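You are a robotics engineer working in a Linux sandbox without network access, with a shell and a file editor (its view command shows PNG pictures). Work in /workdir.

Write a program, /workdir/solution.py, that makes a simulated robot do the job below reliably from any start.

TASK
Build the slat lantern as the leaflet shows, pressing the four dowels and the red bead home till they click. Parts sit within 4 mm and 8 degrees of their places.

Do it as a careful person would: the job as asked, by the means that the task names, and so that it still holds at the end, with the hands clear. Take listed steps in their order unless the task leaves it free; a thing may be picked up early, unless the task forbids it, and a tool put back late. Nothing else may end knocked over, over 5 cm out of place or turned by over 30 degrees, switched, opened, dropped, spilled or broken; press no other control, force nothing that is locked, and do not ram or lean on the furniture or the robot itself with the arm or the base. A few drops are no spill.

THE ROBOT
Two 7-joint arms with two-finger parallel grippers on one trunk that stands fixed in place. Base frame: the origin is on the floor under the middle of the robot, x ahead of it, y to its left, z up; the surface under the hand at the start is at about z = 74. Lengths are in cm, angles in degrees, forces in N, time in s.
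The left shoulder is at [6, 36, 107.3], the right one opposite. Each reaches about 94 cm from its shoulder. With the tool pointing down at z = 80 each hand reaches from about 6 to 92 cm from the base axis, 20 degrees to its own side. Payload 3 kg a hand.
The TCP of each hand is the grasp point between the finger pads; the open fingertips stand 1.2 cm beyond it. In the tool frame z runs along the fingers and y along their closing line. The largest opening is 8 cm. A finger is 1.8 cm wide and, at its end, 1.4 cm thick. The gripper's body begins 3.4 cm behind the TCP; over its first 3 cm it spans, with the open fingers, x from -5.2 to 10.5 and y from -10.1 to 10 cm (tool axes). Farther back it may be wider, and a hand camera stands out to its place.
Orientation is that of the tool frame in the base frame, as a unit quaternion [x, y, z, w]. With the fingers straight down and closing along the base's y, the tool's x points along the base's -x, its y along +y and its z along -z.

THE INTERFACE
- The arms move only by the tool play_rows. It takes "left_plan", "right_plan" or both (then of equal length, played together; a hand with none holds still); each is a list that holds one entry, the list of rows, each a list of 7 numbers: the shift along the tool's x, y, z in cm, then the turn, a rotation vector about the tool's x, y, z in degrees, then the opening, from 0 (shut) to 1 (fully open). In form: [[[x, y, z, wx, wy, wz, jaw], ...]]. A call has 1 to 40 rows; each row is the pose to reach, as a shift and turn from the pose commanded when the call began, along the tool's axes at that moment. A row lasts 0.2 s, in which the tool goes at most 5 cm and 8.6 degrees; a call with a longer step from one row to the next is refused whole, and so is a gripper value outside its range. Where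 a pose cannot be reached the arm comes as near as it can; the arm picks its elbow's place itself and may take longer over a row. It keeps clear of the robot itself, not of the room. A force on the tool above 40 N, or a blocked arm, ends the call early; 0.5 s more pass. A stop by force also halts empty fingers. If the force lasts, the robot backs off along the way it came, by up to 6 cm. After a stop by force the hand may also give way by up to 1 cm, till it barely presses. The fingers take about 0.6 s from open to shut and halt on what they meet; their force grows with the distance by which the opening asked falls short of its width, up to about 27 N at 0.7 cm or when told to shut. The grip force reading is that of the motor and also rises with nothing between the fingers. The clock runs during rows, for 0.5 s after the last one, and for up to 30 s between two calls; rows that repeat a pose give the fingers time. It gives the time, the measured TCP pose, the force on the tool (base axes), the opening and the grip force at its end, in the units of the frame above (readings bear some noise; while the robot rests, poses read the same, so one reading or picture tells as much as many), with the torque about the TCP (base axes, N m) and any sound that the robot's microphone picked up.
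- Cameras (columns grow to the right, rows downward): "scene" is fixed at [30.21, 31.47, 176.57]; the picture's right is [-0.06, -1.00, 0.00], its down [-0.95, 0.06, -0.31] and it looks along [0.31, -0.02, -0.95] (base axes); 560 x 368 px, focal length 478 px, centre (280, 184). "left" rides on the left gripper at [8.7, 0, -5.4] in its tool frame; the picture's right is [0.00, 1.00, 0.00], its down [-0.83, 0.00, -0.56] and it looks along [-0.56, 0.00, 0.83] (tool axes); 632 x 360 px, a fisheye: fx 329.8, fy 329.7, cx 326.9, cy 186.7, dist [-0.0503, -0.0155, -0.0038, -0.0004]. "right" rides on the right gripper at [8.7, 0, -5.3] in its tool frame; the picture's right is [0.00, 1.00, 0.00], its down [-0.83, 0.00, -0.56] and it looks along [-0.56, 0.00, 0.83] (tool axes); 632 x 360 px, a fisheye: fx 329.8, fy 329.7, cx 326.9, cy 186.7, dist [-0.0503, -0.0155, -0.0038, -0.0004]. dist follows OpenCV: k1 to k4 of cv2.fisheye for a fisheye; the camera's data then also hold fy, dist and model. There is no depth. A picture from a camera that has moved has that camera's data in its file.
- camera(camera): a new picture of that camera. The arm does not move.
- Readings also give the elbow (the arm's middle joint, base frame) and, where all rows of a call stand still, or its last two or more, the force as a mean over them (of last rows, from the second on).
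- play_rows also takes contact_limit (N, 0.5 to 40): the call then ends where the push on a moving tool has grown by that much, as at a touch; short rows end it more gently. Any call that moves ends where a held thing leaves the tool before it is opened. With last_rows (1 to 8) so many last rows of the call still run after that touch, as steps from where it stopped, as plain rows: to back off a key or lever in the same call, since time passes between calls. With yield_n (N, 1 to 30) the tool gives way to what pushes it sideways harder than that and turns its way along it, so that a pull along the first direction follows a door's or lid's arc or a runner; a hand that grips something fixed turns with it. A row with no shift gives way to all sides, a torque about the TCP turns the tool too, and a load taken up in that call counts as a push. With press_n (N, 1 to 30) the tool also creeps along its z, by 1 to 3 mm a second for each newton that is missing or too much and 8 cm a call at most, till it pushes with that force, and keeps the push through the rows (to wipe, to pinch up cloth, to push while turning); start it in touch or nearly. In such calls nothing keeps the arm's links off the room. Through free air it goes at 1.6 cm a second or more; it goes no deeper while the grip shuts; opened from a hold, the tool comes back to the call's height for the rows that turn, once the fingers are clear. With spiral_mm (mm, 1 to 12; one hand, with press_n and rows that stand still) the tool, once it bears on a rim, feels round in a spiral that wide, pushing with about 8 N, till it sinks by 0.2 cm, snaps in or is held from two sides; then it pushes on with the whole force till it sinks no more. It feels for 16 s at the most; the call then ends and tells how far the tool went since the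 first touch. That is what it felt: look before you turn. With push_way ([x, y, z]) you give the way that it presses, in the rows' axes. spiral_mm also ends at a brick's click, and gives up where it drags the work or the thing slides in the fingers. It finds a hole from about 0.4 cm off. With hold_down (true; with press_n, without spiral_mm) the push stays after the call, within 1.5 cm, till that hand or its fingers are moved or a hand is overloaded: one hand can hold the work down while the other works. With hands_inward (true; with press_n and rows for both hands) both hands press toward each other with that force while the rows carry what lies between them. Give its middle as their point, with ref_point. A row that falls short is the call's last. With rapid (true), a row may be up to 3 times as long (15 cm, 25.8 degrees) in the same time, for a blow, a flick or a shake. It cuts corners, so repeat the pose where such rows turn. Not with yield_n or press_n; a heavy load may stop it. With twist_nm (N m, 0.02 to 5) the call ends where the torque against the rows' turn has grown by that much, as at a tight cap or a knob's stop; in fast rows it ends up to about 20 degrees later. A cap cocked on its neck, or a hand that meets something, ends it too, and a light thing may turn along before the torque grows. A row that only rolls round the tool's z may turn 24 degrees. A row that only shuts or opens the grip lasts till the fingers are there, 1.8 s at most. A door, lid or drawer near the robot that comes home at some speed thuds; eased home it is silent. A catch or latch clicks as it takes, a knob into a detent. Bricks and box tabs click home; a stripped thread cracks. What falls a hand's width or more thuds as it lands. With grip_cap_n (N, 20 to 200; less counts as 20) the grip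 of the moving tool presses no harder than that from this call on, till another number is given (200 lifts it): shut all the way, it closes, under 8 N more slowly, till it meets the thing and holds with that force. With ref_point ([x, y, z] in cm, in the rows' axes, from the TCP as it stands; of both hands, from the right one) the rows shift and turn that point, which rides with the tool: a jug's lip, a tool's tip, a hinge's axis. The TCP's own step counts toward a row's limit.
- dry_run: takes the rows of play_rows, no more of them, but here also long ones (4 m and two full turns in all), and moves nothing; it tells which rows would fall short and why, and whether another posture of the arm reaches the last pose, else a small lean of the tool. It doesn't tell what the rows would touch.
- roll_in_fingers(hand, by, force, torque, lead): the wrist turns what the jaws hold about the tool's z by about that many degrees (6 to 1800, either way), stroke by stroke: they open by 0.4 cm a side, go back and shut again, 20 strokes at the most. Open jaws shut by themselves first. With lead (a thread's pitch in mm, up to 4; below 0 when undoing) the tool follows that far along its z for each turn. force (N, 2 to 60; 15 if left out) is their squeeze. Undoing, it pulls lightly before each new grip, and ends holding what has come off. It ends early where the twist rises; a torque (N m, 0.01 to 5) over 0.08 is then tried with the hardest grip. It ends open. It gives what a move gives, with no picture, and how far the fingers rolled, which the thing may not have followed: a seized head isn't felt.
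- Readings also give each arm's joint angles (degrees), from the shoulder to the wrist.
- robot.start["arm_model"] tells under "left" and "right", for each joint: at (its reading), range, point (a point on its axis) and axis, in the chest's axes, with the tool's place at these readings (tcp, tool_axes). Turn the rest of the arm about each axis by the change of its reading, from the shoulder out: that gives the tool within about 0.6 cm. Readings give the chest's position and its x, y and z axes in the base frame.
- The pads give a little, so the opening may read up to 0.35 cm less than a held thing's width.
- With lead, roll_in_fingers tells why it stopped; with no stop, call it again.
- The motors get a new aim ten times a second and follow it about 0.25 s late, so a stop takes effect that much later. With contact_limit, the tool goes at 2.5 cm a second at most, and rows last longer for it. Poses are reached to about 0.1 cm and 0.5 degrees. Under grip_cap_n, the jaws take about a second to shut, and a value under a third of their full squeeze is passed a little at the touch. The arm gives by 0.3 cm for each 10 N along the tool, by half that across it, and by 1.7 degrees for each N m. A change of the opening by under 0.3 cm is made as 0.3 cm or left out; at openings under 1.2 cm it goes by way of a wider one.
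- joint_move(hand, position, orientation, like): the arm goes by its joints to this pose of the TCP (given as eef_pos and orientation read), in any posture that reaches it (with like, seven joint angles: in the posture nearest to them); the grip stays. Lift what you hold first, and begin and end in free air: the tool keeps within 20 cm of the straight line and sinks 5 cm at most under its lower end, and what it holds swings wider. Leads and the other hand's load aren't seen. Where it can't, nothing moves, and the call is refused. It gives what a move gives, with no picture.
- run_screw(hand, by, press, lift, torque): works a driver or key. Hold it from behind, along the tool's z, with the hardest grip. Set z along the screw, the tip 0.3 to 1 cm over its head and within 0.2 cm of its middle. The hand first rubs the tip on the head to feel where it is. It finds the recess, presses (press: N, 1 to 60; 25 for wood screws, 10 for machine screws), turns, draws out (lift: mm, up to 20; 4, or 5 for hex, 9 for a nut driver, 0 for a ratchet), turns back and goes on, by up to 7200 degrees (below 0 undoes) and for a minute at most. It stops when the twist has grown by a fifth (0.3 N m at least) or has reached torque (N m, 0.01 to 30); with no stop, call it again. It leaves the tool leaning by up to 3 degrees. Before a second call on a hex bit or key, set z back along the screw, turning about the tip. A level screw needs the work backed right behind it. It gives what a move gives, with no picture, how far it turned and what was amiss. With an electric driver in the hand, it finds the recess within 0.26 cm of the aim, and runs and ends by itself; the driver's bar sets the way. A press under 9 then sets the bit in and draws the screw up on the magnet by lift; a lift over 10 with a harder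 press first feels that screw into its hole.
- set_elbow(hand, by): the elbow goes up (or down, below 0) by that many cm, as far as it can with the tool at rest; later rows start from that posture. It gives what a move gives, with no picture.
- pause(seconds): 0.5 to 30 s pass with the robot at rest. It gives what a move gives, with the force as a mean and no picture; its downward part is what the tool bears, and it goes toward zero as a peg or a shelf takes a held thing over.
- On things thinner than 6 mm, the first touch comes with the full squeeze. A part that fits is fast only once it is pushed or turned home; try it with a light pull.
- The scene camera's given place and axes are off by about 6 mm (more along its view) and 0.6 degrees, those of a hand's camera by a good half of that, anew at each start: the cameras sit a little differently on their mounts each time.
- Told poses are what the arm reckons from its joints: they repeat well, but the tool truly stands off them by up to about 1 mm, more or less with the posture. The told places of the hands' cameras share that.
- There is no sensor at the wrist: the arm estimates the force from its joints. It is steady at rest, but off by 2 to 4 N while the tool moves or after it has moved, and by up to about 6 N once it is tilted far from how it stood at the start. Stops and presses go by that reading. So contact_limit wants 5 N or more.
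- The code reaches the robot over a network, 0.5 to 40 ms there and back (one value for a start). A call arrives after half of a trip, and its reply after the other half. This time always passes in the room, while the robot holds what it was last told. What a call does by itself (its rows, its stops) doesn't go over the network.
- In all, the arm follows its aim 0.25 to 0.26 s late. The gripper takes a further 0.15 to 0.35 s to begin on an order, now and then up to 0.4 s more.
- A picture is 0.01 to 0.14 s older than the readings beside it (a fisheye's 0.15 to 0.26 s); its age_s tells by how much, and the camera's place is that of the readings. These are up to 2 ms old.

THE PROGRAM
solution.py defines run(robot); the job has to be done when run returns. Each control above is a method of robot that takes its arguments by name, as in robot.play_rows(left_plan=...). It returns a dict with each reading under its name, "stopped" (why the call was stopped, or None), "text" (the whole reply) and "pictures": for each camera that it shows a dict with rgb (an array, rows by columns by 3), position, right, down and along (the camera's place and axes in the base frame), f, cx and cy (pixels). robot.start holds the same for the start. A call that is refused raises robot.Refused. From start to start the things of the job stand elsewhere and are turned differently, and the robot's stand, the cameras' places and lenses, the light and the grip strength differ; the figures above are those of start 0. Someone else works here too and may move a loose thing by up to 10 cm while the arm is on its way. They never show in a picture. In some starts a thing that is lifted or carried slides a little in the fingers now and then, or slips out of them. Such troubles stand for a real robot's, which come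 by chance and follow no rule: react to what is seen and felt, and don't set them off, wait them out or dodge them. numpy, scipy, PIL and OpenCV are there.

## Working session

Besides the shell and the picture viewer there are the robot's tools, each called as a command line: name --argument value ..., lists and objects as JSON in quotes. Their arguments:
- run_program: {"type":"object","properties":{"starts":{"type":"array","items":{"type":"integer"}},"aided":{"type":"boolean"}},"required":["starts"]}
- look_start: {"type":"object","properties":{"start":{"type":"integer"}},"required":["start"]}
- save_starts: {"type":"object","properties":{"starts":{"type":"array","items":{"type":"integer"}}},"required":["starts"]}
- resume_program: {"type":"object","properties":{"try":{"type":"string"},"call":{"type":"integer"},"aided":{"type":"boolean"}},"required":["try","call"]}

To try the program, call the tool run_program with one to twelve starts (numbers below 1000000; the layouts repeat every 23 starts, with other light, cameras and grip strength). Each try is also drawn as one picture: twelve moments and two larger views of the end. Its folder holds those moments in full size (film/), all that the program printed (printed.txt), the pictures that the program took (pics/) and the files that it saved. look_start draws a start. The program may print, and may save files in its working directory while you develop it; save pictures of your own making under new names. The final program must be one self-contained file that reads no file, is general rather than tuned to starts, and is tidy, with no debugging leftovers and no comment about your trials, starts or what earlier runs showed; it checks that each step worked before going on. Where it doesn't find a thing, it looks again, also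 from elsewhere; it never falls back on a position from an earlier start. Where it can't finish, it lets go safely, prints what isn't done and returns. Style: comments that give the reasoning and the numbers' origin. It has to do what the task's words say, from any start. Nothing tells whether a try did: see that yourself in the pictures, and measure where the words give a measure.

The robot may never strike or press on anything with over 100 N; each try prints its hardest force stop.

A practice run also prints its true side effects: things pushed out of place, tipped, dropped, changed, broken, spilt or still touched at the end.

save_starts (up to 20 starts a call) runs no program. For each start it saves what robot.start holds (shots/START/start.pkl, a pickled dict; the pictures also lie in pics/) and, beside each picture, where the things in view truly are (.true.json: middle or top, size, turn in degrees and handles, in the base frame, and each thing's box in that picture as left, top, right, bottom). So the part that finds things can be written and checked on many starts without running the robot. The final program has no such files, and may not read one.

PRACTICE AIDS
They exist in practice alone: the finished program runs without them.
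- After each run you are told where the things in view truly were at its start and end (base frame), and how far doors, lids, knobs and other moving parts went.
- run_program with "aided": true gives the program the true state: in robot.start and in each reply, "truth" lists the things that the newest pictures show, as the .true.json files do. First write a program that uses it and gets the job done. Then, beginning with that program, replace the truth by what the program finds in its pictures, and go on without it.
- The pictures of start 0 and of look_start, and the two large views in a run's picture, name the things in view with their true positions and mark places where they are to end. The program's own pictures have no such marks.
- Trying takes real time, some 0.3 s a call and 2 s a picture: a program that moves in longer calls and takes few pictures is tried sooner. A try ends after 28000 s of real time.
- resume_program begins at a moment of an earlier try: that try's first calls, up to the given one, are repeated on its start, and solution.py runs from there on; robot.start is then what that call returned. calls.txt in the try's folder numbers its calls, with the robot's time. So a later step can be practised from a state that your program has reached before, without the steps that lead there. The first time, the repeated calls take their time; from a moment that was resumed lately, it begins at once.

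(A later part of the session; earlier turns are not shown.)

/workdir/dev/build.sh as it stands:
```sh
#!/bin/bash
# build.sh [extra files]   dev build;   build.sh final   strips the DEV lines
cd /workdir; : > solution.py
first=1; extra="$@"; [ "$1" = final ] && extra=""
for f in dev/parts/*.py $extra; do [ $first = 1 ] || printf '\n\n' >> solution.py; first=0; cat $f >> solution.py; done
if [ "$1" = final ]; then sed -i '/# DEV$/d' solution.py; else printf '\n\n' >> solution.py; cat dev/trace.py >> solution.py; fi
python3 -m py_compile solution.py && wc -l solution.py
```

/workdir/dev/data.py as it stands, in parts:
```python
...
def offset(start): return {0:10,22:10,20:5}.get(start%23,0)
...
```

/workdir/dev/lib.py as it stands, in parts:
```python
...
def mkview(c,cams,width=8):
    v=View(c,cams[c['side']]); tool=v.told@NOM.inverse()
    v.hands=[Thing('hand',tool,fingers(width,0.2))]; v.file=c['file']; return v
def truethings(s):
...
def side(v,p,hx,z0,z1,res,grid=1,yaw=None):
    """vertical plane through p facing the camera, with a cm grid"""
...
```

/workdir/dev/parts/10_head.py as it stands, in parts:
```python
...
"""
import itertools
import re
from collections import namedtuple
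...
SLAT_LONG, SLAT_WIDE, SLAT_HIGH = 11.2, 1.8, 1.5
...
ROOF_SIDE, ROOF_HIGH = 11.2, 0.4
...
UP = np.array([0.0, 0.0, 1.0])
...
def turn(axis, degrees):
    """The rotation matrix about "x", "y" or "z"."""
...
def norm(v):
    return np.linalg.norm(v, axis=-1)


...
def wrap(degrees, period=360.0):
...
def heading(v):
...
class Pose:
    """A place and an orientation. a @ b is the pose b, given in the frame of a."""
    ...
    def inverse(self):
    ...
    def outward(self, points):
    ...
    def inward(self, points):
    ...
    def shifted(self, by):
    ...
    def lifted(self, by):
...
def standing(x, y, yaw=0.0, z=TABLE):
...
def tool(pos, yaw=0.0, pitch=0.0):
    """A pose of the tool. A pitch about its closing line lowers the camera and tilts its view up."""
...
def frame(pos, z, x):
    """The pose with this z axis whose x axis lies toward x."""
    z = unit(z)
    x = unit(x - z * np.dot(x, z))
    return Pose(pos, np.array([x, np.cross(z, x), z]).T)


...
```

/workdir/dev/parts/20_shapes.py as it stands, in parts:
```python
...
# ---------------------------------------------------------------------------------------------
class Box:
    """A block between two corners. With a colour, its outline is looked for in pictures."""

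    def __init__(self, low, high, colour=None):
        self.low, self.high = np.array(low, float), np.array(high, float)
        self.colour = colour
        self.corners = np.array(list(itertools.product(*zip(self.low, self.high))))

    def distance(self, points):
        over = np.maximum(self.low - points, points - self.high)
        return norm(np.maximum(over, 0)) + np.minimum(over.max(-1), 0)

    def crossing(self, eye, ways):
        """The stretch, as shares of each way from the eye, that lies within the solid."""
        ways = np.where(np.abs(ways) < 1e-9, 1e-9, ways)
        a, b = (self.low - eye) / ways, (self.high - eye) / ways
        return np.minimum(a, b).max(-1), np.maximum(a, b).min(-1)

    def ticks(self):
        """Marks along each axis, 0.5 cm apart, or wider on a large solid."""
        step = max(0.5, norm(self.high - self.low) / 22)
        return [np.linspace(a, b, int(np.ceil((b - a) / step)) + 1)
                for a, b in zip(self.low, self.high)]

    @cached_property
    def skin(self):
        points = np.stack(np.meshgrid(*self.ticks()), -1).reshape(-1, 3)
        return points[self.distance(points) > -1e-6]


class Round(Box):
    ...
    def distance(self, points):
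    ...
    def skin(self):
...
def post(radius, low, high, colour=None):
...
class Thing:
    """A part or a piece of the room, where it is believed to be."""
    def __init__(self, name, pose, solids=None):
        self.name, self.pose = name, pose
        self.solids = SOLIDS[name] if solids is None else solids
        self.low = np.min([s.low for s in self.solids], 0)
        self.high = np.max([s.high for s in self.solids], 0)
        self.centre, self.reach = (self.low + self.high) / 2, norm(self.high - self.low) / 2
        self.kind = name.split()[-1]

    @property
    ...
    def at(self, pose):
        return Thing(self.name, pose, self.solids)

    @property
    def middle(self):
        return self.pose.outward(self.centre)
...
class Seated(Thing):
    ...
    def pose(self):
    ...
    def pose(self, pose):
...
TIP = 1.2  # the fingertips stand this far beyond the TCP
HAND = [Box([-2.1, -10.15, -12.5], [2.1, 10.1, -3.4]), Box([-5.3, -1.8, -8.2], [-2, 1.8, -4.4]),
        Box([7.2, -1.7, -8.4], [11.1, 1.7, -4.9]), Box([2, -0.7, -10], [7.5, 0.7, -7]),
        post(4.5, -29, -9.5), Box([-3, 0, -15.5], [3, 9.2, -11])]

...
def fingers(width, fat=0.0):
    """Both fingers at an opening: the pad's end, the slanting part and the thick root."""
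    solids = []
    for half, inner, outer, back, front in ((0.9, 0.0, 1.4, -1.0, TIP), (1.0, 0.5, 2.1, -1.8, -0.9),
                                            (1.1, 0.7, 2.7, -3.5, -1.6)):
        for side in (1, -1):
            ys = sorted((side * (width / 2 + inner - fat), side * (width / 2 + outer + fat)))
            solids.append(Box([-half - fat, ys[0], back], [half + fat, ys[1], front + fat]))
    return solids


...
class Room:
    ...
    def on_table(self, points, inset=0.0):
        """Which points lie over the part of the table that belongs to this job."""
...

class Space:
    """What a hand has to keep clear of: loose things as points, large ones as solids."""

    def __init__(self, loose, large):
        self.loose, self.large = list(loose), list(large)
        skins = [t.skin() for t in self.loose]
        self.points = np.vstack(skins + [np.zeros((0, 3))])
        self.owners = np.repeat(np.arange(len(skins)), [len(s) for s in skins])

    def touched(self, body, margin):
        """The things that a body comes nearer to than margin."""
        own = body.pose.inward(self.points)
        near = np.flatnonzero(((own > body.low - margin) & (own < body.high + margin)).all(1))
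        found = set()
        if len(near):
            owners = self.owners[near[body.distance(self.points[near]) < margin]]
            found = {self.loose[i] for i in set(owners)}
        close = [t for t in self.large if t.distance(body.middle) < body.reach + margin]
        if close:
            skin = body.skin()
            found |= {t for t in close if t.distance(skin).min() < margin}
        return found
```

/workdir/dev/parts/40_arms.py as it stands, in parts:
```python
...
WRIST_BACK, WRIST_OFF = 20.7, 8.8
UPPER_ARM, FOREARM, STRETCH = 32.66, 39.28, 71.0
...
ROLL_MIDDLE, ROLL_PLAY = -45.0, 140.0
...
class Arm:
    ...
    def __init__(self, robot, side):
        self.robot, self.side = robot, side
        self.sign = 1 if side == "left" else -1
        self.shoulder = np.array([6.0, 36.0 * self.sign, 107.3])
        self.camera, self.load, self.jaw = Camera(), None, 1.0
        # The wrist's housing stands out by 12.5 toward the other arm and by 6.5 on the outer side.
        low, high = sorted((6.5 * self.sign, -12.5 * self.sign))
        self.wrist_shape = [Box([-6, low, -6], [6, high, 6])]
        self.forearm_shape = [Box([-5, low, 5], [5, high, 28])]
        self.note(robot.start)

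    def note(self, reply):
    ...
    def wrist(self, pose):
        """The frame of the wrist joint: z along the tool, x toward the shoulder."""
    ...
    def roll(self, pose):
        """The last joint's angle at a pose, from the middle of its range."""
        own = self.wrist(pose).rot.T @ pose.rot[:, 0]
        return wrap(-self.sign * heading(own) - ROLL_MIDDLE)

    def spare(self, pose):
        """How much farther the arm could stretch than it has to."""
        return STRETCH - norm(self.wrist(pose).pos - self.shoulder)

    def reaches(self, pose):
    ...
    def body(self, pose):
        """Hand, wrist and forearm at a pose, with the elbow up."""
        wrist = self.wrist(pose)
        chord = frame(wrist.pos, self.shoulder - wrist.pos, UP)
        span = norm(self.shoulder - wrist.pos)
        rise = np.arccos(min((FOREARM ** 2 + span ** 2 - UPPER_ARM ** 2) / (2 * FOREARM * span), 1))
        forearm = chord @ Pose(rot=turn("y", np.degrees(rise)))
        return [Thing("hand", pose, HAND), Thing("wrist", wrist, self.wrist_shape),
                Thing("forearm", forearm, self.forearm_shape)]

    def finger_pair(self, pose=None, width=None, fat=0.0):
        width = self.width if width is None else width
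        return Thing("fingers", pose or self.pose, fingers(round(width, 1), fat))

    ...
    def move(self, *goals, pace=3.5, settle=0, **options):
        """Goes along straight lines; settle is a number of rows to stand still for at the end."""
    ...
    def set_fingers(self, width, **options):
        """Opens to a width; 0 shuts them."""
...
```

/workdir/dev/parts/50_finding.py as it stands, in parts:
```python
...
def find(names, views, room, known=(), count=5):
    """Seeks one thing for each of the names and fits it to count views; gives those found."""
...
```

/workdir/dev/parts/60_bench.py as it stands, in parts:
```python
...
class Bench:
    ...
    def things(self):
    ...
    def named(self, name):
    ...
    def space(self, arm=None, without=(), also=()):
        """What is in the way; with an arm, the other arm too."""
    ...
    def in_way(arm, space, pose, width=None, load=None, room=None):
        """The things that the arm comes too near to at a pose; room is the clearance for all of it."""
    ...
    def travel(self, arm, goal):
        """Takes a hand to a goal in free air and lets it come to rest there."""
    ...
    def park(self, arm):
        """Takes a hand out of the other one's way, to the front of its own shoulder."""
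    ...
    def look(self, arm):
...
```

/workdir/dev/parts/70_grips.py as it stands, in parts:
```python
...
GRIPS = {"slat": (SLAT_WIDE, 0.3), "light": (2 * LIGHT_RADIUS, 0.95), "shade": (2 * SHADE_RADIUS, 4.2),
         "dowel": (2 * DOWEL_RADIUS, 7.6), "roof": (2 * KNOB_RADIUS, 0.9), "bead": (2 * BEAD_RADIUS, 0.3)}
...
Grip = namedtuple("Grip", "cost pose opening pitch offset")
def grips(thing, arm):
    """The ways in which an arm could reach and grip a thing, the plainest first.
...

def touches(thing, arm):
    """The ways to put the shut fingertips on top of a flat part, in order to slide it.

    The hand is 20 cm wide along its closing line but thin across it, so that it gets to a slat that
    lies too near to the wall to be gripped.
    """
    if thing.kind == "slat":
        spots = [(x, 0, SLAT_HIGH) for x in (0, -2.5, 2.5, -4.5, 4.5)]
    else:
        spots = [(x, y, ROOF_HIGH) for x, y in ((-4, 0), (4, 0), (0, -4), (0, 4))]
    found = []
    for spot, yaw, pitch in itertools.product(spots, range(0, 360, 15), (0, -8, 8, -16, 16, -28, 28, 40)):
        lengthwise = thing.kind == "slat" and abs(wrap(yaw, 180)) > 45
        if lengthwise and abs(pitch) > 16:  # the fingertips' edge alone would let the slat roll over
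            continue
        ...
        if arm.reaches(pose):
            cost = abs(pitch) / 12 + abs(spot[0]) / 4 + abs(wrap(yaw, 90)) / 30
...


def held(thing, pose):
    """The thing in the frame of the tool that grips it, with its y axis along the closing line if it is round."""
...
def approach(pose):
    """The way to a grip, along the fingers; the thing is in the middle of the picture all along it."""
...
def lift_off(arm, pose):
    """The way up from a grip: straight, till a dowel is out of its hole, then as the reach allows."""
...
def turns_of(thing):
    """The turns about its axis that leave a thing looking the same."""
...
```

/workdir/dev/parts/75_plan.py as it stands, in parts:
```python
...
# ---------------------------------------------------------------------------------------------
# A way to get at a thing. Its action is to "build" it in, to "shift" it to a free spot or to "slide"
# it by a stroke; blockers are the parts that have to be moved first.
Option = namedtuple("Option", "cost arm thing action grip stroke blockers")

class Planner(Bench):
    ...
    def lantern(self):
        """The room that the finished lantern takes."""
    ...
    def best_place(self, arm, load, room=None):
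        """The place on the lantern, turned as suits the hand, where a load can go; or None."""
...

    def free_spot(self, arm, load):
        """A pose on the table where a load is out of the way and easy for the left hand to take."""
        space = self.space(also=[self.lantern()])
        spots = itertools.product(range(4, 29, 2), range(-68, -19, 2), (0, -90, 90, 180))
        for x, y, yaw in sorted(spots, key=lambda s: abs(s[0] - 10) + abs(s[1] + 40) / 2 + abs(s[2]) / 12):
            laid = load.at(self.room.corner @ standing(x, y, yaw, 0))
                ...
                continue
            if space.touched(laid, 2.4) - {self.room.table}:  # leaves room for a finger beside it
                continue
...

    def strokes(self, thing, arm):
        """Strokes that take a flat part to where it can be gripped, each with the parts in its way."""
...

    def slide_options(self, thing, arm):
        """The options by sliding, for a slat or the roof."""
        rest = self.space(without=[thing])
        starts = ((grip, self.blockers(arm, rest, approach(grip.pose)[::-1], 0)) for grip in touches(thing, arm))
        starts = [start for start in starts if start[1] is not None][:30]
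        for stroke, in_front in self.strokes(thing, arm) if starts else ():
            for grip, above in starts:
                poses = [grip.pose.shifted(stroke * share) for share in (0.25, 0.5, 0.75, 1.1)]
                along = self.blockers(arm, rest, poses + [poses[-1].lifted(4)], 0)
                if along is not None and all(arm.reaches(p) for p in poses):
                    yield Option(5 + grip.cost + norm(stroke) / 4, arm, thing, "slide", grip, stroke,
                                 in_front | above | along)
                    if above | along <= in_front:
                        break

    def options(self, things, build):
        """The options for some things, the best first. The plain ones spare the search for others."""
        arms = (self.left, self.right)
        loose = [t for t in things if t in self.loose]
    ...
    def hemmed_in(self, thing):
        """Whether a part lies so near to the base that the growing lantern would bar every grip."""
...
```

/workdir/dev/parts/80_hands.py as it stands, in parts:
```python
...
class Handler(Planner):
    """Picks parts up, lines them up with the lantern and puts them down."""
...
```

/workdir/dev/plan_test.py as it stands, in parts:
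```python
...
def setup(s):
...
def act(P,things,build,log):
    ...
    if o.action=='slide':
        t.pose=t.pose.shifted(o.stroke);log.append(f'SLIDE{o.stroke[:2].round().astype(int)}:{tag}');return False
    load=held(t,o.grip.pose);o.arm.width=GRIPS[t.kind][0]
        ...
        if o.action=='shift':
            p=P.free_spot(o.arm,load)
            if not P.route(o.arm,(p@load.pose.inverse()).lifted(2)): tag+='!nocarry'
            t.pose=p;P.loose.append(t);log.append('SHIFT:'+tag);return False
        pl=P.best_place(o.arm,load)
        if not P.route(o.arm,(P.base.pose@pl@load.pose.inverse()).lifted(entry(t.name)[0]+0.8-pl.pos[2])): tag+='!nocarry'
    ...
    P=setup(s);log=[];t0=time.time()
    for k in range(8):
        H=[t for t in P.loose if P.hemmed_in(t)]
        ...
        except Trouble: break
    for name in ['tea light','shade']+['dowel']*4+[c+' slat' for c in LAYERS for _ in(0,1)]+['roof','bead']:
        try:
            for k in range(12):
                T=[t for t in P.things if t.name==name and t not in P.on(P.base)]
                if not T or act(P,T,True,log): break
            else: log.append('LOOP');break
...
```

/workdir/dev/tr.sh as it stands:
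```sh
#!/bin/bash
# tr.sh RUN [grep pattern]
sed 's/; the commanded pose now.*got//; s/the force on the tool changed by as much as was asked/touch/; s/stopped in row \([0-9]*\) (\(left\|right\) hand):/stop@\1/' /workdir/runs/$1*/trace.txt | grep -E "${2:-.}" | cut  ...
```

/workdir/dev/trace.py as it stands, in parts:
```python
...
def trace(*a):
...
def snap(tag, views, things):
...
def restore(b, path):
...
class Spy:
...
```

```bash
cd /workdir && python3 - <<'E'
p='dev/parts/10_head.py';s=open(p).read()
s=s.replace('''    return np.linalg.norm(v, axis=-1)
''','''    return np.sqrt(np.einsum("...i,...i", v, v))
''')
s=s.replace('''    return Pose(pos, np.array([x, np.cross(z, x), z]).T)
''','''    return Pose(pos, np.array([x, z[[1, 2, 0]] * x[[2, 0, 1]] - z[[2, 0, 1]] * x[[1, 2, 0]], z]).T)
''')
s=s.replace("import itertools\n","import copy\nimport itertools\n")
open(p,'w').write(s)
p='dev/parts/20_shapes.py';s=open(p).read()
s=s.replace('''        self.centre, self.reach = (self.low + self.high) / 2, norm(self.high - self.low) / 2
        self.kind = name.split()[-1]
''','''        self.bounds = np.vstack([box_corners(s.low, s.high) for s in self.solids])
        self.centre, self.kind = (self.low + self.high) / 2, name.split()[-1]
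''')
s=s.replace('''        return Thing(self.name, pose, self.solids)

    @property
    def middle''','''        twin = copy.copy(self)
        twin.pose = pose
        return twin

    @property
    def middle''')
s=s.replace('''        self.corners = np.array(list(itertools.product(*zip(self.low, self.high))))
''','''        self.corners = box_corners(low, high)
''')
s=s.replace('''class Box:''','''def box_corners(low, high):
    return np.array(list(itertools.product(*zip(low, high))), float)


class Box:''')
s=s.replace('''HAND = [Box([-2.1, -10.15, -12.5], [2.1, 10.1, -3.4]), Box([-5.3, -1.8, -8.2], [-2, 1.8, -4.4]),
        Box([7.2, -1.7, -8.4], [11.1, 1.7, -4.9]), Box([2, -0.7, -10], [7.5, 0.7, -7]),
        post(4.5, -29, -9.5), Box([-3, 0, -15.5], [3, 9.2, -11])]''','''HAND = Thing("hand", Pose(), [
    Box([-2.1, -10.15, -12.5], [2.1, 10.1, -3.4]), Box([-5.3, -1.8, -8.2], [-2, 1.8, -4.4]),
    Box([7.2, -1.7, -8.4], [11.1, 1.7, -4.9]), Box([2, -0.7, -10], [7.5, 0.7, -7]),
    post(4.5, -29, -9.5), Box([-3, 0, -15.5], [3, 9.2, -11])])''')
s=s.replace('''[half + fat, ys[1], front + fat]))
    return solids''','''[half + fat, ys[1], front + fat]))
    return Thing("fingers", Pose(), solids)''')
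a=s.index("class Space:")
s=s[:a]+'''class Space:
    """What a hand has to keep clear of: loose things as points, large ones as solids."""

    def __init__(self, loose, large):
        self.things = [*loose, *large]
        self.skins = [t.skin() for t in loose]
        self.axes = np.array([t.pose.rot for t in self.things])
        shifts = np.array([t.pose.pos @ t.pose.rot for t in self.things])
        self.low, self.high = shifts + [t.low for t in self.things], shifts + [t.high for t in self.things]

    def touched(self, body, margin):
        """The things that a body comes nearer to than margin."""
        spread = body.pose.outward(body.bounds) @ self.axes
        near = ((spread.min(1) < self.high + margin) & (spread.max(1) > self.low - margin)).all(1)
        found = set()
        for i in np.flatnonzero(near):
            solid, points = (body, self.skins[i]) if i < len(self.skins) else (self.things[i], body.skin())
            own = solid.pose.inward(points)
            points = points[((own > solid.low - margin) & (own < solid.high + margin)).all(1)]
            if len(points) and solid.distance(points).min() < margin:
                found.add(self.things[i])
        return found
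'''
open(p,'w').write(s)
p='dev/parts/40_arms.py';s=open(p).read()
s=s.replace('''[Box([-6, low, -6], [6, high, 6])]''','''Thing("wrist", Pose(), [Box([-6, low, -6], [6, high, 6])])''')
s=s.replace('''[Box([-5, low, 5], [5, high, 28])]''','''Thing("forearm", Pose(), [Box([-5, low, 5], [5, high, 28])])''')
s=s.replace('''        return [Thing("hand", pose, HAND), Thing("wrist", wrist, self.wrist_shape),
                Thing("forearm", forearm, self.forearm_shape)]''','''        return [HAND.at(pose), self.wrist_shape.at(wrist), self.forearm_shape.at(forearm)]''')
s=s.replace('''Thing("fingers", pose or self.pose, fingers(round(width, 1), fat))''','''fingers(round(width, 1), fat).at(pose or self.pose)''')
s=s.replace('''        own = self.wrist(pose).rot.T @ pose.rot[:, 0]
        return wrap(-self.sign * heading(own) - ROLL_MIDDLE)
''','''        return wrap(self.sign * heading(pose.inward(self.shoulder)) - ROLL_MIDDLE)
''')
s=s.replace('''        return STRETCH - norm(self.wrist(pose).pos - self.shoulder)
''','''        x, y, z = pose.inward(self.shoulder)
        return STRETCH - np.hypot(np.hypot(x, y) - WRIST_OFF, z + WRIST_BACK)
''')
open(p,'w').write(s)
p='dev/parts/75_plan.py';s=open(p).read()
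s=s.replace('''        spots = itertools.product(range(4, 29, 2), range(-68, -19, 2), (0, -90, 90, 180))
''','''        spots = itertools.product(range(4, 29, 2), range(-68, -19, 2), (0, -90, 90, 180))
''').replace('''            if space.touched(laid, 2.4) - {self.room.table}:  # leaves room for a finger beside it''','''            if space.touched(laid, 2.4):  # leaves room for a finger beside it''')
s=s.replace('''        space = self.space(also=[self.lantern()])
        spots = iter''','''        space, parts = self.space(also=[self.lantern()]), Space(self.things, [])
        spots = iter''').replace("if space.touched(laid, 2.4):","if parts.touched(laid, 2.4):")
open(p,'w').write(s)
s=open('dev/lib.py').read().replace("[Thing('hand',tool,fingers(width,0.2))]","[fingers(width,0.2).at(tool)]");open('dev/lib.py','w').write(s)
E
cat > /tmp/a.py <<'E'
import sys;sys.path.insert(0,'/workdir/dev')
from plan_test import *
P=setup(1)
for arm in (P.left,P.right):
  for y,p in((0,0),(70,20),(-100,-30),(170,10)):
    q=tool([70,10,80],y,p);own=arm.wrist(q).rot.T@q.rot[:,0]
    print(round(arm.roll(q)-wrap(-arm.sign*heading(own)-ROLL_MIDDLE),3),round(arm.spare(q)-STRETCH+norm(arm.wrist(q).pos-arm.shoulder),3),end=' | ')
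E
python3 /tmp/a.py; OMP_NUM_THREADS=1 timeout 500 python3 -m cProfile -o /tmp/prof dev/plan_test.py 1; python3 -c "
import pstats;pstats.Stats('/tmp/prof').sort_stats('cumtime').print_stats(22)" | tail -21 | cut -c1-130
```

```text
0.0 -0.0 | -0.0 -0.0 | -0.0 0.0 | 0.0 0.0 | 0.0 -0.0 | -0.0 -0.0 | -0.0 -0.0 | 0.0 0.0 | 1 35s hem SHIFT:bs hem SLIDE[0 2]:os . . ddp12 ddp20 ddp28 ddp36 . SLIDE[ 0 -2]:gs SHIFT:gs SLIDE[ 0 -6]:rsp16 . . . . SLIDE[ 0 -4]:ysp8o4.5 . . . . . .
    25/23    0.000    0.000   33.791    1.469 /workdir/dev/parts/75_plan.py:137(first_move)
       25    0.000    0.000   33.791    1.352 /workdir/dev/parts/75_plan.py:120(options)
   152025    4.269    0.000   22.216    0.000 /workdir/dev/parts/20_shapes.py:234(touched)
       78    0.019    0.000   21.564    0.276 /workdir/dev/parts/75_plan.py:65(grip_options)
       12    0.000    0.000   19.716    1.643 /workdir/dev/parts/75_plan.py:127(<genexpr>)
       96    0.412    0.004   16.604    0.173 /workdir/dev/parts/75_plan.py:47(free_spot)
    22446    0.078    0.000   15.270    0.001 /workdir/dev/parts/60_bench.py:47(in_way)
    15132    0.032    0.000   14.728    0.001 /workdir/dev/parts/75_plan.py:23(blockers)
       21    0.000    0.000   12.226    0.582 /workdir/dev/parts/75_plan.py:129(<genexpr>)
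       27    0.002    0.000   12.226    0.453 /workdir/dev/parts/75_plan.py:105(slide_options)
  1368242    9.541    0.000    9.541    0.000 {method 'reduce' of 'numpy.ufunc' objects}
       21    0.038    0.002    8.621    0.411 /workdir/dev/parts/75_plan.py:85(strokes)
   172909    0.266    0.000    5.943    0.000 /workdir/dev/parts/20_shapes.py:129(distance)
   240722    1.737    0.000    4.198    0.000 /workdir/dev/parts/20_shapes.py:16(distance)
   396570    0.142    0.000    4.091    0.000 {method 'max' of 'numpy.ndarray' objects}
     3277    0.008    0.000    3.218    0.001 /workdir/dev/parts/75_plan.py:108(<genexpr>)
   972806    2.902    0.000    3.045    0.000 /workdir/dev/parts/10_head.py:103(inward)
   324950    0.130    0.000    3.035    0.000 {method 'min' of 'numpy.ndarray' objects}
```

```bash
cd /workdir; cat > dev/plan_all.sh <<'E'
#!/bin/bash
cd /workdir; L="${@:-$(seq 0 22)}"
echo $L | tr ' ' '\n' | OMP_NUM_THREADS=1 xargs -P2 -I{} sh -c 'timeout 200 python3 dev/plan_test.py {} 2>&1 | tail -3 | grep . || echo {} TIMEOUT' | sort -n | sed 's/ddp12 ddp20 ddp28 ddp36/D4/'
E
chmod +x dev/plan_all.sh; dev/plan_all.sh
```

```text
0 TIMEOUT
1 31s hem SHIFT:bs hem SLIDE[0 2]:os . . D4 . SLIDE[ 0 -2]:gs SHIFT:gs SLIDE[ 0 -6]:rsp16 . . . . SLIDE[ 0 -4]:ysp8o4.5 . . . . . .
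2 TIMEOUT
3 8s hem SHIFT:bs . . D4 . . . . SLIDE[-4 -4]:ys yso-1 SLIDE[ 0 -5]:ysp16o4.5 ysp-4 . . . . .
4 7s hem SHIFT:os hem SHIFT:bs tlp-4 . D4 rsp-4 SHIFT:gso-3 SLIDE[ 0 -4]:rso-2.5 . . . . NONE(yellow slat@[(60.7, 48.0)])
5 13s tlp20 . D4 . SHIFT:gs SLIDE[ 0 -5]:rs . . SLIDE[ 0 -1]:os . . SLIDE[ 0 -3]:ysp16 ysp-12 . . . bsp-44o-1 .
6 8s hem SHIFT:bso1 SHIFT:tlRp4 . SHIFT:ssRp36!nocarry . D4 rsp-12 SHIFT:gs SLIDE[ 0 -3]:rs . . osp12o-2 . NONE(yellow slat@[(61.0, 48.2)])
7 88s hem SLIDE[0 3]:rs hem SHIFT:ss hem SHIFT:bs . . D4 rso1 SHIFT:gs SLIDE[ 0 -4]:rs . . osp-4 . . . . . . .
8 8s hem SHIFT:bs . . D4 rsp-4 SHIFT:gs SLIDE[ 0 -4]:rs . . . . NONE(yellow slat@[(65.7, 48.5)])
9 8s hem SLIDE[-9  0]:bs . . D4 . SLIDE[ 0 -5]:rs . . . . ysp-20 . SLIDE[-1 -1]:gsp8o4.5 SHIFT:gsp4o4 . . . .
10 2s tlp12 . D4 . rsp-20 . oso2 . NONE(yellow slat@[(63.6, 49.0)])
11 8s hem SHIFT:os hem SHIFT:bsp-4 . . D4 rsp-20 SHIFT:gs SLIDE[ 0 -3]:rs . . . . NONE(yellow slat@[(61.6, 48.9)])
12 7s hem SHIFT:bs . . D4 . SHIFT:gs SLIDE[ 0 -5]:rsp16 . . . . SLIDE[ 0 -5]:yso2.5 . . . . . rrp4
13 65s hem SLIDE[-2  0]:os hem SLIDE[-7  0]:bs . . D4 . SLIDE[ 0 -5]:rs . . . . NONE(yellow slat@[(59.6, 48.3)])
14 5s hem SHIFT:bs . . D4 . rsp-12 . . . SLIDE[ 0 -4]:ysp16o2.5 ysp-12 . SLIDE[-4  0]:gs . . . .
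15 9s . . D4 rsp-12 SHIFT:gs SLIDE[ 0 -5]:rs . . . . NONE(yellow slat@[(63.4, 48.0)])
16 73s hem SHIFT:bs hem SLIDE[-1  1]:os hem SLIDE[-4  0]:os . . D4 . SLIDE[ 0 -4]:rs . . . . SLIDE[ 0 -4]:ysp16o2.5 ysp-12 . gsp28o1 . . .
17 8s . . D4 . SHIFT:gs SLIDE[ 0 -4]:rs . . oso1 . SLIDE[ 0 -5]:ysp16o2.5 . . . . bso2 rrp4
18 2s hem SHIFT:bs . . D4 rsp-12 NONE(red slat@[(80.0, 50.1)])
19 TIMEOUT
20 77s hem SLIDE[0 5]:bs hem SHIFT:ss hem SHIFT:osp-12 . . ddp4 ddp12 ddp20 ddp20 . SHIFT:gs SLIDE[ 0 -3]:rs . . . . SLIDE[ 0 -5]:ysp16 . . . . . .
21 8s hem SHIFT:bs . . D4 . SHIFT:gsp12o-3 SLIDE[-5 -5]:rsp8 . . . . SLIDE[ 0 -4]:yso2.5 ysp-4 . . . . SHIFT:rrRp-36 .
22 24s hem SLIDE[0 2]:bs tlp12 . . ddp4 ddp12 ddp12 . . . SHIFT:gs SLIDE[-9  0]:osp16o4.5 osp12o1 . SLIDE[ 0 -5]:ys . . . . . .
```

```bash
cd /workdir; cat > /tmp/a.py <<'E'
import sys;sys.path.insert(0,'/workdir/dev')
from plan_test import *
for s,name in ((10,'yellow slat'),(13,'yellow slat'),(18,'red slat')):
    P=setup(s);t=max(P.named(name),key=lambda t:t.pose.pos[1]);L=P.left;print(s,t.pose.pos,t.pose.yaw)
    sp=Space([],P.room.furniture);rows=[]
    for g in touches(t,L):
        worst=(9,)
        for b in L.body(g.pose):
            for f in P.room.furniture[1:]:
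                d=f.distance(b.skin()).min()
                if d<worst[0]: worst=(d,b.name,f.name)
        rows.append((round(worst[0],2),worst[1:],g.pitch,g.offset,round(heading(-g.pose.rot[:,0]))))
    rows.sort(key=lambda r:-r[0])
    for r in rows[:4]: print('  ',r)
    print('  ',[r for r in rows if r[2]==0][:2])
    P.loose=[x for x in P.loose if x is t or x.kind in('base','rack')];print([(x.round(1).tolist(),[b.name for b in B]) for x,B in P.strokes(t,L)])
E
python3 /tmp/a.py; python3 - <<'E'
import sys;sys.path.insert(0,'/workdir/dev')
from lib import *
for s in range(23):
    o=offset(s);print(s,[(t.name[0],round(t.pose.pos[0]),round(t.pose.pos[1]-o,1),round(wrap(t.pose.yaw,180))) for t in truethings(s) if t.pose.pos[1]-o>44])
E
```

```text
10 [63.6 49.  74. ] 3.0000000000000004
   (np.float64(0.33), ('forearm', 'door handle'), 16, 4.5, 93)
   (np.float64(0.14), ('forearm', 'door handle'), 8, 4.5, 93)
   (np.float64(0.04), ('forearm', 'door handle'), 8, 4.5, 78)
   (np.float64(-0.08), ('forearm', 'door handle'), 16, 2.5, 93)
   [(np.float64(-0.11), ('wrist', 'wall'), 0, 4.5, 93), (np.float64(-0.11), ('wrist', 'wall'), 0, 4.5, 78)]
[([0.0, -6.0, 0.0], [])]
13 [59.6 48.3 74. ] -8.0
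   (np.float64(0.69), ('forearm', 'door handle'), 16, 4.5, 97)
   (np.float64(0.46), ('forearm', 'door handle'), 16, 4.5, 82)
   (np.float64(0.32), ('forearm', 'door handle'), 16, 2.5, 97)
   (np.float64(0.04), ('forearm', 'door handle'), 16, 2.5, 82)
   [(np.float64(-1.07), ('forearm', 'door handle'), 0, 4.5, 82), (np.float64(-1.07), ('forearm', 'door handle'), 0, 4.5, 67)]
[([0.0, -5.0, 0.0], [])]
18 [80.  50.1 74. ] 1.0
   (np.float64(0.43), ('hand', 'wall'), 16, -4.5, 91)
   (np.float64(0.4), ('hand', 'wall'), 16, -2.5, 91)
   (np.float64(0.35), ('hand', 'wall'), 16, 0, 91)
   (np.float64(0.31), ('hand', 'wall'), 16, 2.5, 91)
   [(np.float64(-0.94), ('wrist', 'wall'), 0, -4.5, 91), (np.float64(-0.94), ('wrist', 'wall'), 0, -4.5, 76)]
[([0.0, -7.0, 0.0], []), ([-6.4, -6.4, 0.0], [])]
0 [('r', 76, np.float64(48.6), 0), ('y', 62, np.float64(48.1), 9)]
1 [('r', 79, np.float64(49.0), 0), ('y', 64, np.float64(47.0), 8), ('g', 79, np.float64(44.9), -2)]
2 [('r', 54, np.float64(44.1), -88), ('y', 64, np.float64(48.1), -5)]
3 [('y', 60, np.float64(47.8), -6), ('y', 78, np.float64(48.2), 25)]
4 [('r', 82, np.float64(47.7), 3), ('y', 61, np.float64(48.0), 0)]
5 [('r', 79, np.float64(48.3), 0), ('y', 62, np.float64(46.4), -2)]
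6 [('r', 80, np.float64(46.4), 4), ('y', 61, np.float64(48.2), -1)]
7 [('r', 83, np.float64(47.2), -3)]
8 [('r', 81, np.float64(47.0), 2), ('y', 66, np.float64(48.5), 5)]
9 [('r', 75, np.float64(47.9), 1), ('y', 60, np.float64(44.2), 0)]
10 [('r', 77, np.float64(45.5), -87), ('y', 64, np.float64(49.0), 3), ('g', 85, np.float64(44.5), -86)]
11 [('r', 81, np.float64(46.8), 9), ('y', 62, np.float64(48.9), -1)]
12 [('r', 80, np.float64(49.0), -20), ('y', 67, np.float64(47.7), 14)]
13 [('r', 76, np.float64(47.8), 2), ('y', 60, np.float64(48.3), -8), ('g', 88, np.float64(45.2), 85)]
14 [('r', 74, np.float64(44.8), 50), ('y', 62, np.float64(47.7), -10), ('g', 84, np.float64(45.7), -78)]
15 [('r', 77, np.float64(48.1), 5), ('y', 63, np.float64(48.0), 4)]
16 [('r', 74, np.float64(47.1), -2), ('y', 60, np.float64(47.3), -11)]
17 [('r', 75, np.float64(47.7), -16), ('y', 62, np.float64(47.8), -8)]
18 [('r', 80, np.float64(50.1), 1), ('y', 63, np.float64(48.6), 2)]
19 [('r', 74, np.float64(46.5), 8), ('y', 60, np.float64(48.0), -9)]
20 [('r', 75, np.float64(46.7), 5), ('y', 61, np.float64(48.1), -9)]
21 [('r', 84, np.float64(48.5), -8), ('y', 67, np.float64(47.7), -9)]
22 [('o', 90, np.float64(44.1), 22), ('y', 70, np.float64(48.8), -21)]
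```

```bash
cd /workdir && python3 - <<'E'
p='dev/parts/40_arms.py';s=open(p).read()
a=s.index("        # The wrist's housing");b=s.index("        self.note(robot.start)")
s=s[:a]+'''        # The wrist's housing stands out by 12.5 toward the other arm and by 5.8 on the outer side.
        # The forearm joins it on the inner side and fills out toward the elbow.
        inner, outer = -12.5 * self.sign, 5.8 * self.sign
        self.wrist_shape = Thing("wrist", Pose(), [post(5.4, *sorted((inner, outer)))])
        self.forearm_shape = Thing("forearm", Pose(), [
            Box([-5.5, min(inner, edge), start], [5.5, max(inner, edge), end])
            for edge, start, end in ((0, 3, 11), (outer / 2, 11, 17), (outer, 17, 28))])
'''+s[b:]
s=s.replace("self.wrist_shape.at(wrist),","self.wrist_shape.at(wrist @ Pose(rot=turn(\"x\", -90))),\n               ")
open(p,'w').write(s)
E
grep -n -A2 "return \[HAND" dev/parts/40_arms.py
cat > dev/exp/e4.py <<'E'
def run(robot):
    b = Handler(Spy(robot)); L = b.left
    restore(b, "/workdir/runs/012_start9/state0136.pkl")
    b.park(b.right)
    red = max(b.named("red slat"), key=lambda t: t.pose.pos[1])
    def again():
        v = b.look(L); rest = [t for t in b.loose if t is not red]
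        f = find(["red slat"], [v], b.room, rest); trace("now", [t.pose.pos for t in f], f and f[0].pose.yaw); snap("now", [v], f)
        if f: red.pose = f[0].pose
    def at(back, pitch): return tool(red.pose.pos + UP * SLAT_HIGH + [0, back, 0], 90, pitch) @ Pose([-.9 * np.sign(pitch), 0, -TIP])
    L.set_fingers(0)
    b.travel(L, approach(at(0, 0))[0]); again()
    for pitch, back, way in ((16, .6, -1), (0, 0, 1), (16, .3, -1), (0, 0, 1), (8, 0, -1), (0, 0, 1), (16, 0, -1), (0, 0, 1), (22, 0.3, -1)):
        p = at(back, pitch)
        L.move(p.lifted(.6), pace=2, settle=2); f0 = L.force
        s = L.move(p.lifted(-0.5), pace=0.1, contact_limit=5); trace("touch", s, L.pose.pos - p.pos, L.force - f0)
        p = L.pose.lifted(-.12)
        s = L.move(p, p.shifted([0, 3 * way, 0]), pace=0.4); trace("drag", pitch, back, s, L.pose.pos - p.pos, L.force - f0)
        if way < 0: snap("mid", [b.look(L)], [])
        L.move(approach(L.pose)[0], settle=2); again()
E
dev/build.sh dev/exp/e4.py
```

```text
71:        return [HAND.at(pose), self.wrist_shape.at(wrist @ Pose(rot=turn("x", -90))),
72-                self.forearm_shape.at(forearm)]
73-
1587 solution.py
```

resume_program --try "012_start9" --call 136

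```text
start 9: the program ran to its end; ended at 339 s after 54 calls; force stops 2, the hardest at 40 N; side effects: none; picture: runs/015_start9/film.png
truly, at the start (base frame, cm): lantern base middle [74.8, 14.6, 75.5], turned -89.0 degrees; battery tea light middle [73.4, -2.5, 75.7], turned 155.0 degrees; cut bottle shade middle [55.1, 21.6, 77.3], turned -91.0 degrees; red slat middle [60.4, 38.3, 74.7], turned 155.0 degrees; red slat middle [74.7, 47.9, 74.7], turned 1.0 degrees; orange slat middle [62.7, 28.3, 74.7], turned -5.0 degrees; orange slat middle [74.8, 32.7, 74.7], turned 3.0 degrees; yellow slat middle [60.0, 44.2, 74.7], turned 0.0 degrees; yellow slat middle [76.0, 37.5, 74.7], turned 0.0 degrees; green slat middle [60.7, 5.5, 74.7], turned 8.0 degrees; green slat middle [89.3, 42.7, 74.7], turned 168.0 degrees; blue slat middle [61.7, 32.6, 74.7], turned 2.0 degrees; blue slat middle [72.5, 24.0, 74.7], turned -3.0 degrees; lantern roof middle [63.8, -14.9, 75.8], turned -93.0 degrees; dowel middle [79.5, -0.5, 79.5], turned 180.0 degrees; dowel middle [79.5, -4.5, 79.5], turned 180.0 degrees
truly, at the end (base frame, cm): lantern base middle [74.8, 14.6, 75.5], turned -89.0 degrees; battery tea light middle [74.9, 14.5, 78.1], turned 171.0 degrees; cut bottle shade middle [74.8, 14.5, 79.7], turned -91.0 degrees; red slat middle [60.4, 38.3, 74.7], turned 155.0 degrees; red slat middle [74.8, 49.2, 74.7], turned 2.0 degrees; orange slat middle [62.7, 28.3, 74.7], turned -5.0 degrees; orange slat middle [74.8, 32.7, 74.7], turned 3.0 degrees; yellow slat middle [60.0, 44.2, 74.7], turned 0.0 degrees; yellow slat middle [76.0, 37.5, 74.7], turned 0.0 degrees; green slat middle [60.7, 5.5, 74.7], turned 8.0 degrees; green slat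 middle [89.3, 42.7, 74.7], turned 168.0 degrees; blue slat middle [61.7, 32.6, 74.7], turned 2.0 degrees; blue slat middle [72.5, 24.0, 74.7], turned -3.0 degrees; lantern roof middle [63.8, -14.9, 75.8], turned -93.0 degrees; dowel middle [79.2, 10.3, 80.1], turned -167.0 degrees; dowel middle [79.1, 19.0, 80.1], turned -166.0 degrees
```

```bash
cd /workdir && dev/tr.sh 015 "" 150
```

```text
[140] now [array([74.56, 47.7 , 74.  ])] 0.59
[142] touch stop@10 touch [-0.01  0.02 -0.  ] [0.4 0.4 2.6]
[143] drag 16 0.60 None [-0.04 -2.99  0.14] [0.5 4.4 4.4]
[146] now [array([74.52, 44.83, 74.  ])] 0.47
[148] touch stop@11 touch [0.03 0.01 0.03] [ 1.9 -0.3  0.9]
[149] drag 0 0 None [-0.01  2.99  0.11] [ 1.5 -2.   1.9]
[151] now [array([74.57, 47.53, 74.  ])] 0.66
[153] touch stop@11 touch [ 0.   -0.05  0.02] [-0.4 -0.8 -1.3]
[154] drag 16 0.30 None [ 0.05 -2.93  0.17] [-0.1  2.9  2.3]
[157] now [array([74.61, 45.32, 74.  ])] 0.74
[159] touch stop@11 touch [ 0.02 -0.    0.02] [-0.8  0.5 -1.2]
[160] drag 0 0 None [-0.01  2.98  0.11] [ 0.9 -2.2  0.2]
[162] now [array([74.67, 47.96, 74.  ])] 1.12
[164] touch stop@10 touch [-0.01  0.01  0.02] [-0.3 -1.7  0.6]
[165] drag 8 0 None [ 0.04 -2.94  0.01] [1.1 3.1 2.5]
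[168] now [array([74.65, 46.56, 74.  ])] 1.31
[170] touch stop@10 touch [ 0.04 -0.02  0.03] [0.  2.  1.4]
[171] drag 0 0 None [-0.06  3.01  0.12] [-1.1 -1.5  1.7]
[173] now [array([74.65, 49.08, 74.  ])] 1.71
[175] touch stop@10 touch [ 0.06 -0.03  0.02] [-0.5 -1.4  1.5]
[176] drag 16 0 None [-0.02 -2.95 -0.07] [-0.9  1.9 -0.4]
[179] now [array([74.68, 48.79, 74.  ])] 2.07
[181] touch stop@11 touch [ 0.03 -0.01  0.03] [1.3 1.  0.7]
[182] drag 0 0 None [-0.04  1.    0.11] [ -8.5 -36.2   5.4]
[184] now [array([74.66, 49.91, 74.  ])] 1.48
[186] touch stop@9 the force on the tool passed its limit at 40 N (the readings are from after the stop); the commanded pose is now the measured one [
[187] drag 22 0.30 None [ 0.   -3.   -0.02] [-0.7  0.9  0.2]
[190] now [array([74.65, 49.  , 74.  ])] 1.81
```

```bash
cd /workdir
python3 - <<'E'
p='dev/parts/70_grips.py';s=open(p).read()
a=s.index("def touches(");b=s.index("def held(")
s=s[:a]+'''def touches(thing, arm, side):
    """The ways to put the shut fingertips on top of a flat part, in order to slide it.

    The hand is 20 cm wide along its closing line but thin across it, so that it gets to a slat that
    lies too near to the wall to be gripped. A slat would roll over unless the fingertips bear on
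    it near its trailing edge, which is on this side (1 or -1) of its y axis.
    """
    found = []
    for yaw, pitch in itertools.product(range(0, 360, 15), (*range(-32, 41, 8),)):
        if thing.kind == "slat":
            covered = 1.4 * abs(np.cos(np.radians(yaw))) if pitch else 0.9
            spots = [(x, side * max(0.7 - covered, 0), SLAT_HIGH) for x in (0, -2.5, 2.5, -4.3, 4.3)]
        else:
            spots = [(x, y, ROOF_HIGH) for x, y in ((-4, 0), (4, 0), (0, -4), (0, 4))]
        for spot in spots:
            tips = tool(thing.pose.outward(spot), thing.pose.yaw + yaw, pitch)
            pose = tips @ Pose([-0.9 * np.sign(pitch), 0, -TIP])  # tilted, they bear with one edge
            if arm.reaches(pose):
                cost = abs(pitch) / 12 + abs(spot[0]) / 4 + abs(wrap(yaw, 90)) / 30
                found.append(Grip(cost, pose, 0.0, pitch, spot[0]))
    return sorted(found, key=lambda grip: grip.cost)


'''.replace("(*range(-32, 41, 8),)","range(-32, 41, 8)")+s[b:]
open(p,'w').write(s)

p='dev/parts/75_plan.py';s=open(p).read()
a=s.index("    def free_spot(");b=s.index("    def strokes(")
s=s[:a]+'''    def spots(self, thing):
        """Poses on the table where a thing would be easy for the left hand to take, the best first.

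        Best are those in the middle of the front, with room for a finger all round.
        """
        space = self.space(without=[thing], also=[self.lantern()])
        parts, found = Space([t for t in self.things if t is not thing], []), []
        yaws = (0,) if thing.is_round else (0, 90)
        for x, y, yaw in itertools.product(np.arange(3, 30, 1.5), np.arange(-69, -8, 1.5), yaws):
            laid = thing.at(self.room.corner @ standing(x, y, yaw, 0))
            if self.room.on_table(laid.pose.outward(laid.bounds), 0.6).all() and not parts.touched(laid, 1.2):
                cost = abs(x - 10) + abs(y + 40) / 2 + yaw / 12 + 30 * len(parts.touched(laid, 2.4))
                found.append((cost + 100 * (norm(laid.pose.pos - thing.pose.pos) < 6), laid))
        for _, laid in sorted(found, key=lambda f: f[0]):
            if any(self.blockers(self.left, space, approach(g.pose), g.opening) == set()
                   for g in grips(laid, self.left)[:18] if g.cost < 3):
                yield laid.pose

    def free_spot(self, arm, load, spots):
        """The first of the spots, turned as suits the hand, where it can put the load down; or None."""
        space, opening = self.space(), GRIPS[load.kind][0] + 0.8
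        for spot in spots:
            ends = [(spot @ t, spot @ t @ load.pose.inverse()) for t in turns_of(load)]
            for pose, end in sorted(ends, key=lambda e: abs(arm.roll(e[1]) + ROLL_MIDDLE)):
                poses = approach(end)[::-1] + [end.lifted(3)]
                if all(arm.reaches(p) and not self.in_way(arm, space, p, opening) for p in poses):
                    return pose
        return None

    def grip_options(self, thing, arm, action):
        """The options by a grip, up to the first that nothing is in the way of."""
        space, ends, tried, spots = self.space(), {}, [], None
        for grip in grips(thing, arm):
            if action == "build" and (abs(grip.offset) > 2 or grip.cost > 7):
                continue
            poses = approach(grip.pose)[::-1] + lift_off(arm, grip.pose)
            blockers = self.blockers(arm, space, poses, grip.opening)
            if blockers is None or thing in blockers or any(b <= blockers for b in tried):
                continue
            load = held(thing, grip.pose)
            key = (grip.pitch, round(load.pose.pos[0], 1))
            if action == "shift" and spots is None:
                spots = list(itertools.islice(self.spots(thing), 40))
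            if key not in ends:
                ends[key] = self.best_place(arm, load) if action == "build" else self.free_spot(arm, load, spots)
            if ends[key]:
                tried.append(blockers)
                yield Option(grip.cost + 5 * (action != "build"), arm, thing, action, grip, ends[key], blockers)
                if not blockers:
                    return

'''+s[b:]
s=s.replace('''# A way to get at a thing. Its action is to "build" it in, to "shift" it to a free spot or to "slide"
# it by a stroke; blockers are the parts that have to be moved first.
Option = namedtuple("Option", "cost arm thing action grip stroke blockers")''','''# A way to get at a thing. Its action is to "build" it in (the goal is a place on the base), to "shift"
# it (to a pose on the table) or to "slide" it (by a stroke); blockers have to be moved first.
Option = namedtuple("Option", "cost arm thing action grip goal blockers")''')
a=s.index("    def slide_options(");b=s.index("    def options(")
s=s[:a]+'''    def slide_options(self, thing, arm):
        """The options by sliding, for a slat or the roof."""
        rest, starts = self.space(without=[thing]), {}
        for side in (1, -1):
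            checked = ((grip, self.blockers(arm, rest, approach(grip.pose)[::-1], 0))
                       for grip in touches(thing, arm, side))
            starts[side] = list(itertools.islice((c for c in checked if c[1] is not None), 30))
        for stroke, in_front in self.strokes(thing, arm) if starts[1] or starts[-1] else ():
            for grip, above in starts[-1 if stroke @ thing.pose.rot[:, 1] > 0 else 1]:
                poses = [grip.pose.shifted(stroke * share) for share in (0.25, 0.5, 0.75, 1.1)]
                along = self.blockers(arm, rest, poses + [poses[-1].lifted(4)], 0)
                if along is not None and all(arm.reaches(p) for p in poses):
                    yield Option(5 + grip.cost + norm(stroke) / 4, arm, thing, "slide", grip, stroke,
                                 in_front | above | along)
                    if above | along <= in_front:
                        break

'''+s[b:]
open(p,'w').write(s)
s=open('dev/plan_test.py').read()
s=s.replace("o.stroke","o.goal").replace("p=P.free_spot(o.arm,load)","p=o.goal").replace("pl=P.best_place(o.arm,load)","pl=o.goal")
a=s.index("    for k in range(8):");b=s.index("    for name in [")
s=s[:a]+s[b:]
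s=s.replace("""        try:
            for k in range(12):
""","""        try:
            for k in range(8*(name=='shade')):
                H=[t for t in P.loose if P.hemmed_in(t)]
                if not H: break
                log.append('hem')
                try: act(P,H,False,log)
                except Trouble: break
            for k in range(12):
""")
open('dev/plan_test.py','w').write(s)
E
dev/plan_all.sh
```

```text
0 11s NONE(tea light@[(88.0, -1.6)]) hem SHIFT:os hem SHIFT:os . . ddp4 ddp12 ddp12 . SLIDE[-5 -5]:rs . . . . SLIDE[ 0 -5]:ys . . gsp20 . . .
1 22s . hem SHIFT:os hem SHIFT:bso-3 . D4 . SLIDE[ 0 -2]:gs SHIFT:gs SLIDE[ 0 -6]:rs . . . . SLIDE[ 0 -4]:ys . . . . . .
2 13s tlp4 hem SHIFT:oso1 hem SHIFT:bso2 . D4 . rsp4!noroute!nocarry . oso-1 . SLIDE[ 0 -5]:ys . gsp4 gsp-20o-1 . . .
3 12s . hem SHIFT:bso-3 . D4 . . . . SLIDE[-4 -4]:ys yso-1 SLIDE[ 0 -5]:yso2.5 . . . . . .
4 15s tlp-4 hem SHIFT:os hem SHIFT:bso1 . D4 . SHIFT:gso-3 SLIDE[ 0 -4]:rso-2.5 . . . . SLIDE[ 0 -5]:yso2.5 . . . . . SHIFT:rrRp-44 .
5 16s tlp20 . D4 . SHIFT:gs SLIDE[ 0 -5]:rs . . SLIDE[ 0 -1]:os . . SLIDE[ 0 -3]:ys . . . . bsp-44o-1 .
6 13s SHIFT:tlRp4 . hem SHIFT:bso1 SHIFT:ssRp36!nocarry . D4 . SHIFT:gs SLIDE[ 0 -3]:rs . . osp12o-2 . SLIDE[ 0 -5]:yso2.5 . . . . . .
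7 15s . hem SHIFT:rs hem SHIFT:bsp-4o-2 . D4 . SHIFT:gs SLIDE[ 0 -4]:rs . . osp-4 . . . . . . .
8 13s . hem SHIFT:bs . D4 . SHIFT:gs SLIDE[ 0 -4]:rso-2.5 . . . . SLIDE[ 0 -5]:ys . . . . . .
9 10s . hem SLIDE[-9  0]:bs . D4 . SLIDE[ 0 -5]:rs . . . . ysp-4 . SLIDE[-1 -1]:gsp8o4.3 SHIFT:gsp4o4 . . . .
10 6s tlp12 . D4 . . . oso2 . SLIDE[ 0 -6]:ysp16 . . SLIDE[-1  0]:gsp8 gsp-4 . bsp28o-2 .
11 20s . hem SHIFT:os hem SHIFT:bso-2 . D4 . SHIFT:gs SLIDE[ 0 -3]:rs . . . . SLIDE[ 0 -6]:yso4.3 . . . . . .
12 13s . hem SHIFT:bsp4o-2 . D4 . SHIFT:gs SLIDE[ 0 -5]:rso-4.3 . . . . SLIDE[ 0 -4]:ys . . . . . rrp4
13 14s . hem SHIFT:bs hem SHIFT:os . D4 . SLIDE[ 0 -5]:rs . . . . SLIDE[ 0 -5]:yso2.5 . . NONE(green slat@[(87.8, 45.2)])
14 7s . hem SHIFT:bsp-4 . D4 . . . . . SLIDE[ 0 -4]:ys . . SLIDE[-2  0]:gs . . . .
15 10s . . D4 . SHIFT:gs SLIDE[ 0 -5]:rs . . . . SLIDE[ 0 -5]:ys . . . . . .
16 14s . hem SHIFT:bs hem SHIFT:os hem SHIFT:os . D4 . SLIDE[ 0 -4]:rs . . . . SLIDE[ 0 -4]:yso2.5 . . gsp28o1 . . .
17 9s . . D4 . SHIFT:gs SLIDE[ 0 -4]:rs . . oso1 . SLIDE[ 0 -5]:ys . . . . bso2 rrp4
18 15s . hem SHIFT:bs . D4 . SHIFT:gs SLIDE[-6 -6]:rsp24 . . . . SLIDE[ 0 -5]:yso2.5 . . . . . .
19 18s SHIFT:tlRp4 . hem SHIFT:os hem SHIFT:bso2 . D4 . SHIFT:gs SLIDE[ 0 -3]:rs . . . . SLIDE[ 0 -5]:yso2.5 . . . . bsp-12 .
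20 17s . hem SHIFT:bs hem SHIFT:osp-4 . ddp4 ddp12 ddp20 ddp20 . SHIFT:gs SLIDE[ 0 -3]:rs . . . . SLIDE[ 0 -5]:ys . . . . . .
21 12s . hem SHIFT:bs . D4 . SHIFT:gsp12o-3 SLIDE[ 0 -6]:rs rsp4 . . . SLIDE[ 0 -4]:ys . . . . . SHIFT:rrRp-36 .
22 15s tlp12 hem SHIFT:bs . . ddp4 ddp12 ddp12 . . . SHIFT:gs SLIDE[ 0 -5]:ys SHIFT:ys SLIDE[-9  0]:osp32o4.3 osp12o1 . . . . . . .
```

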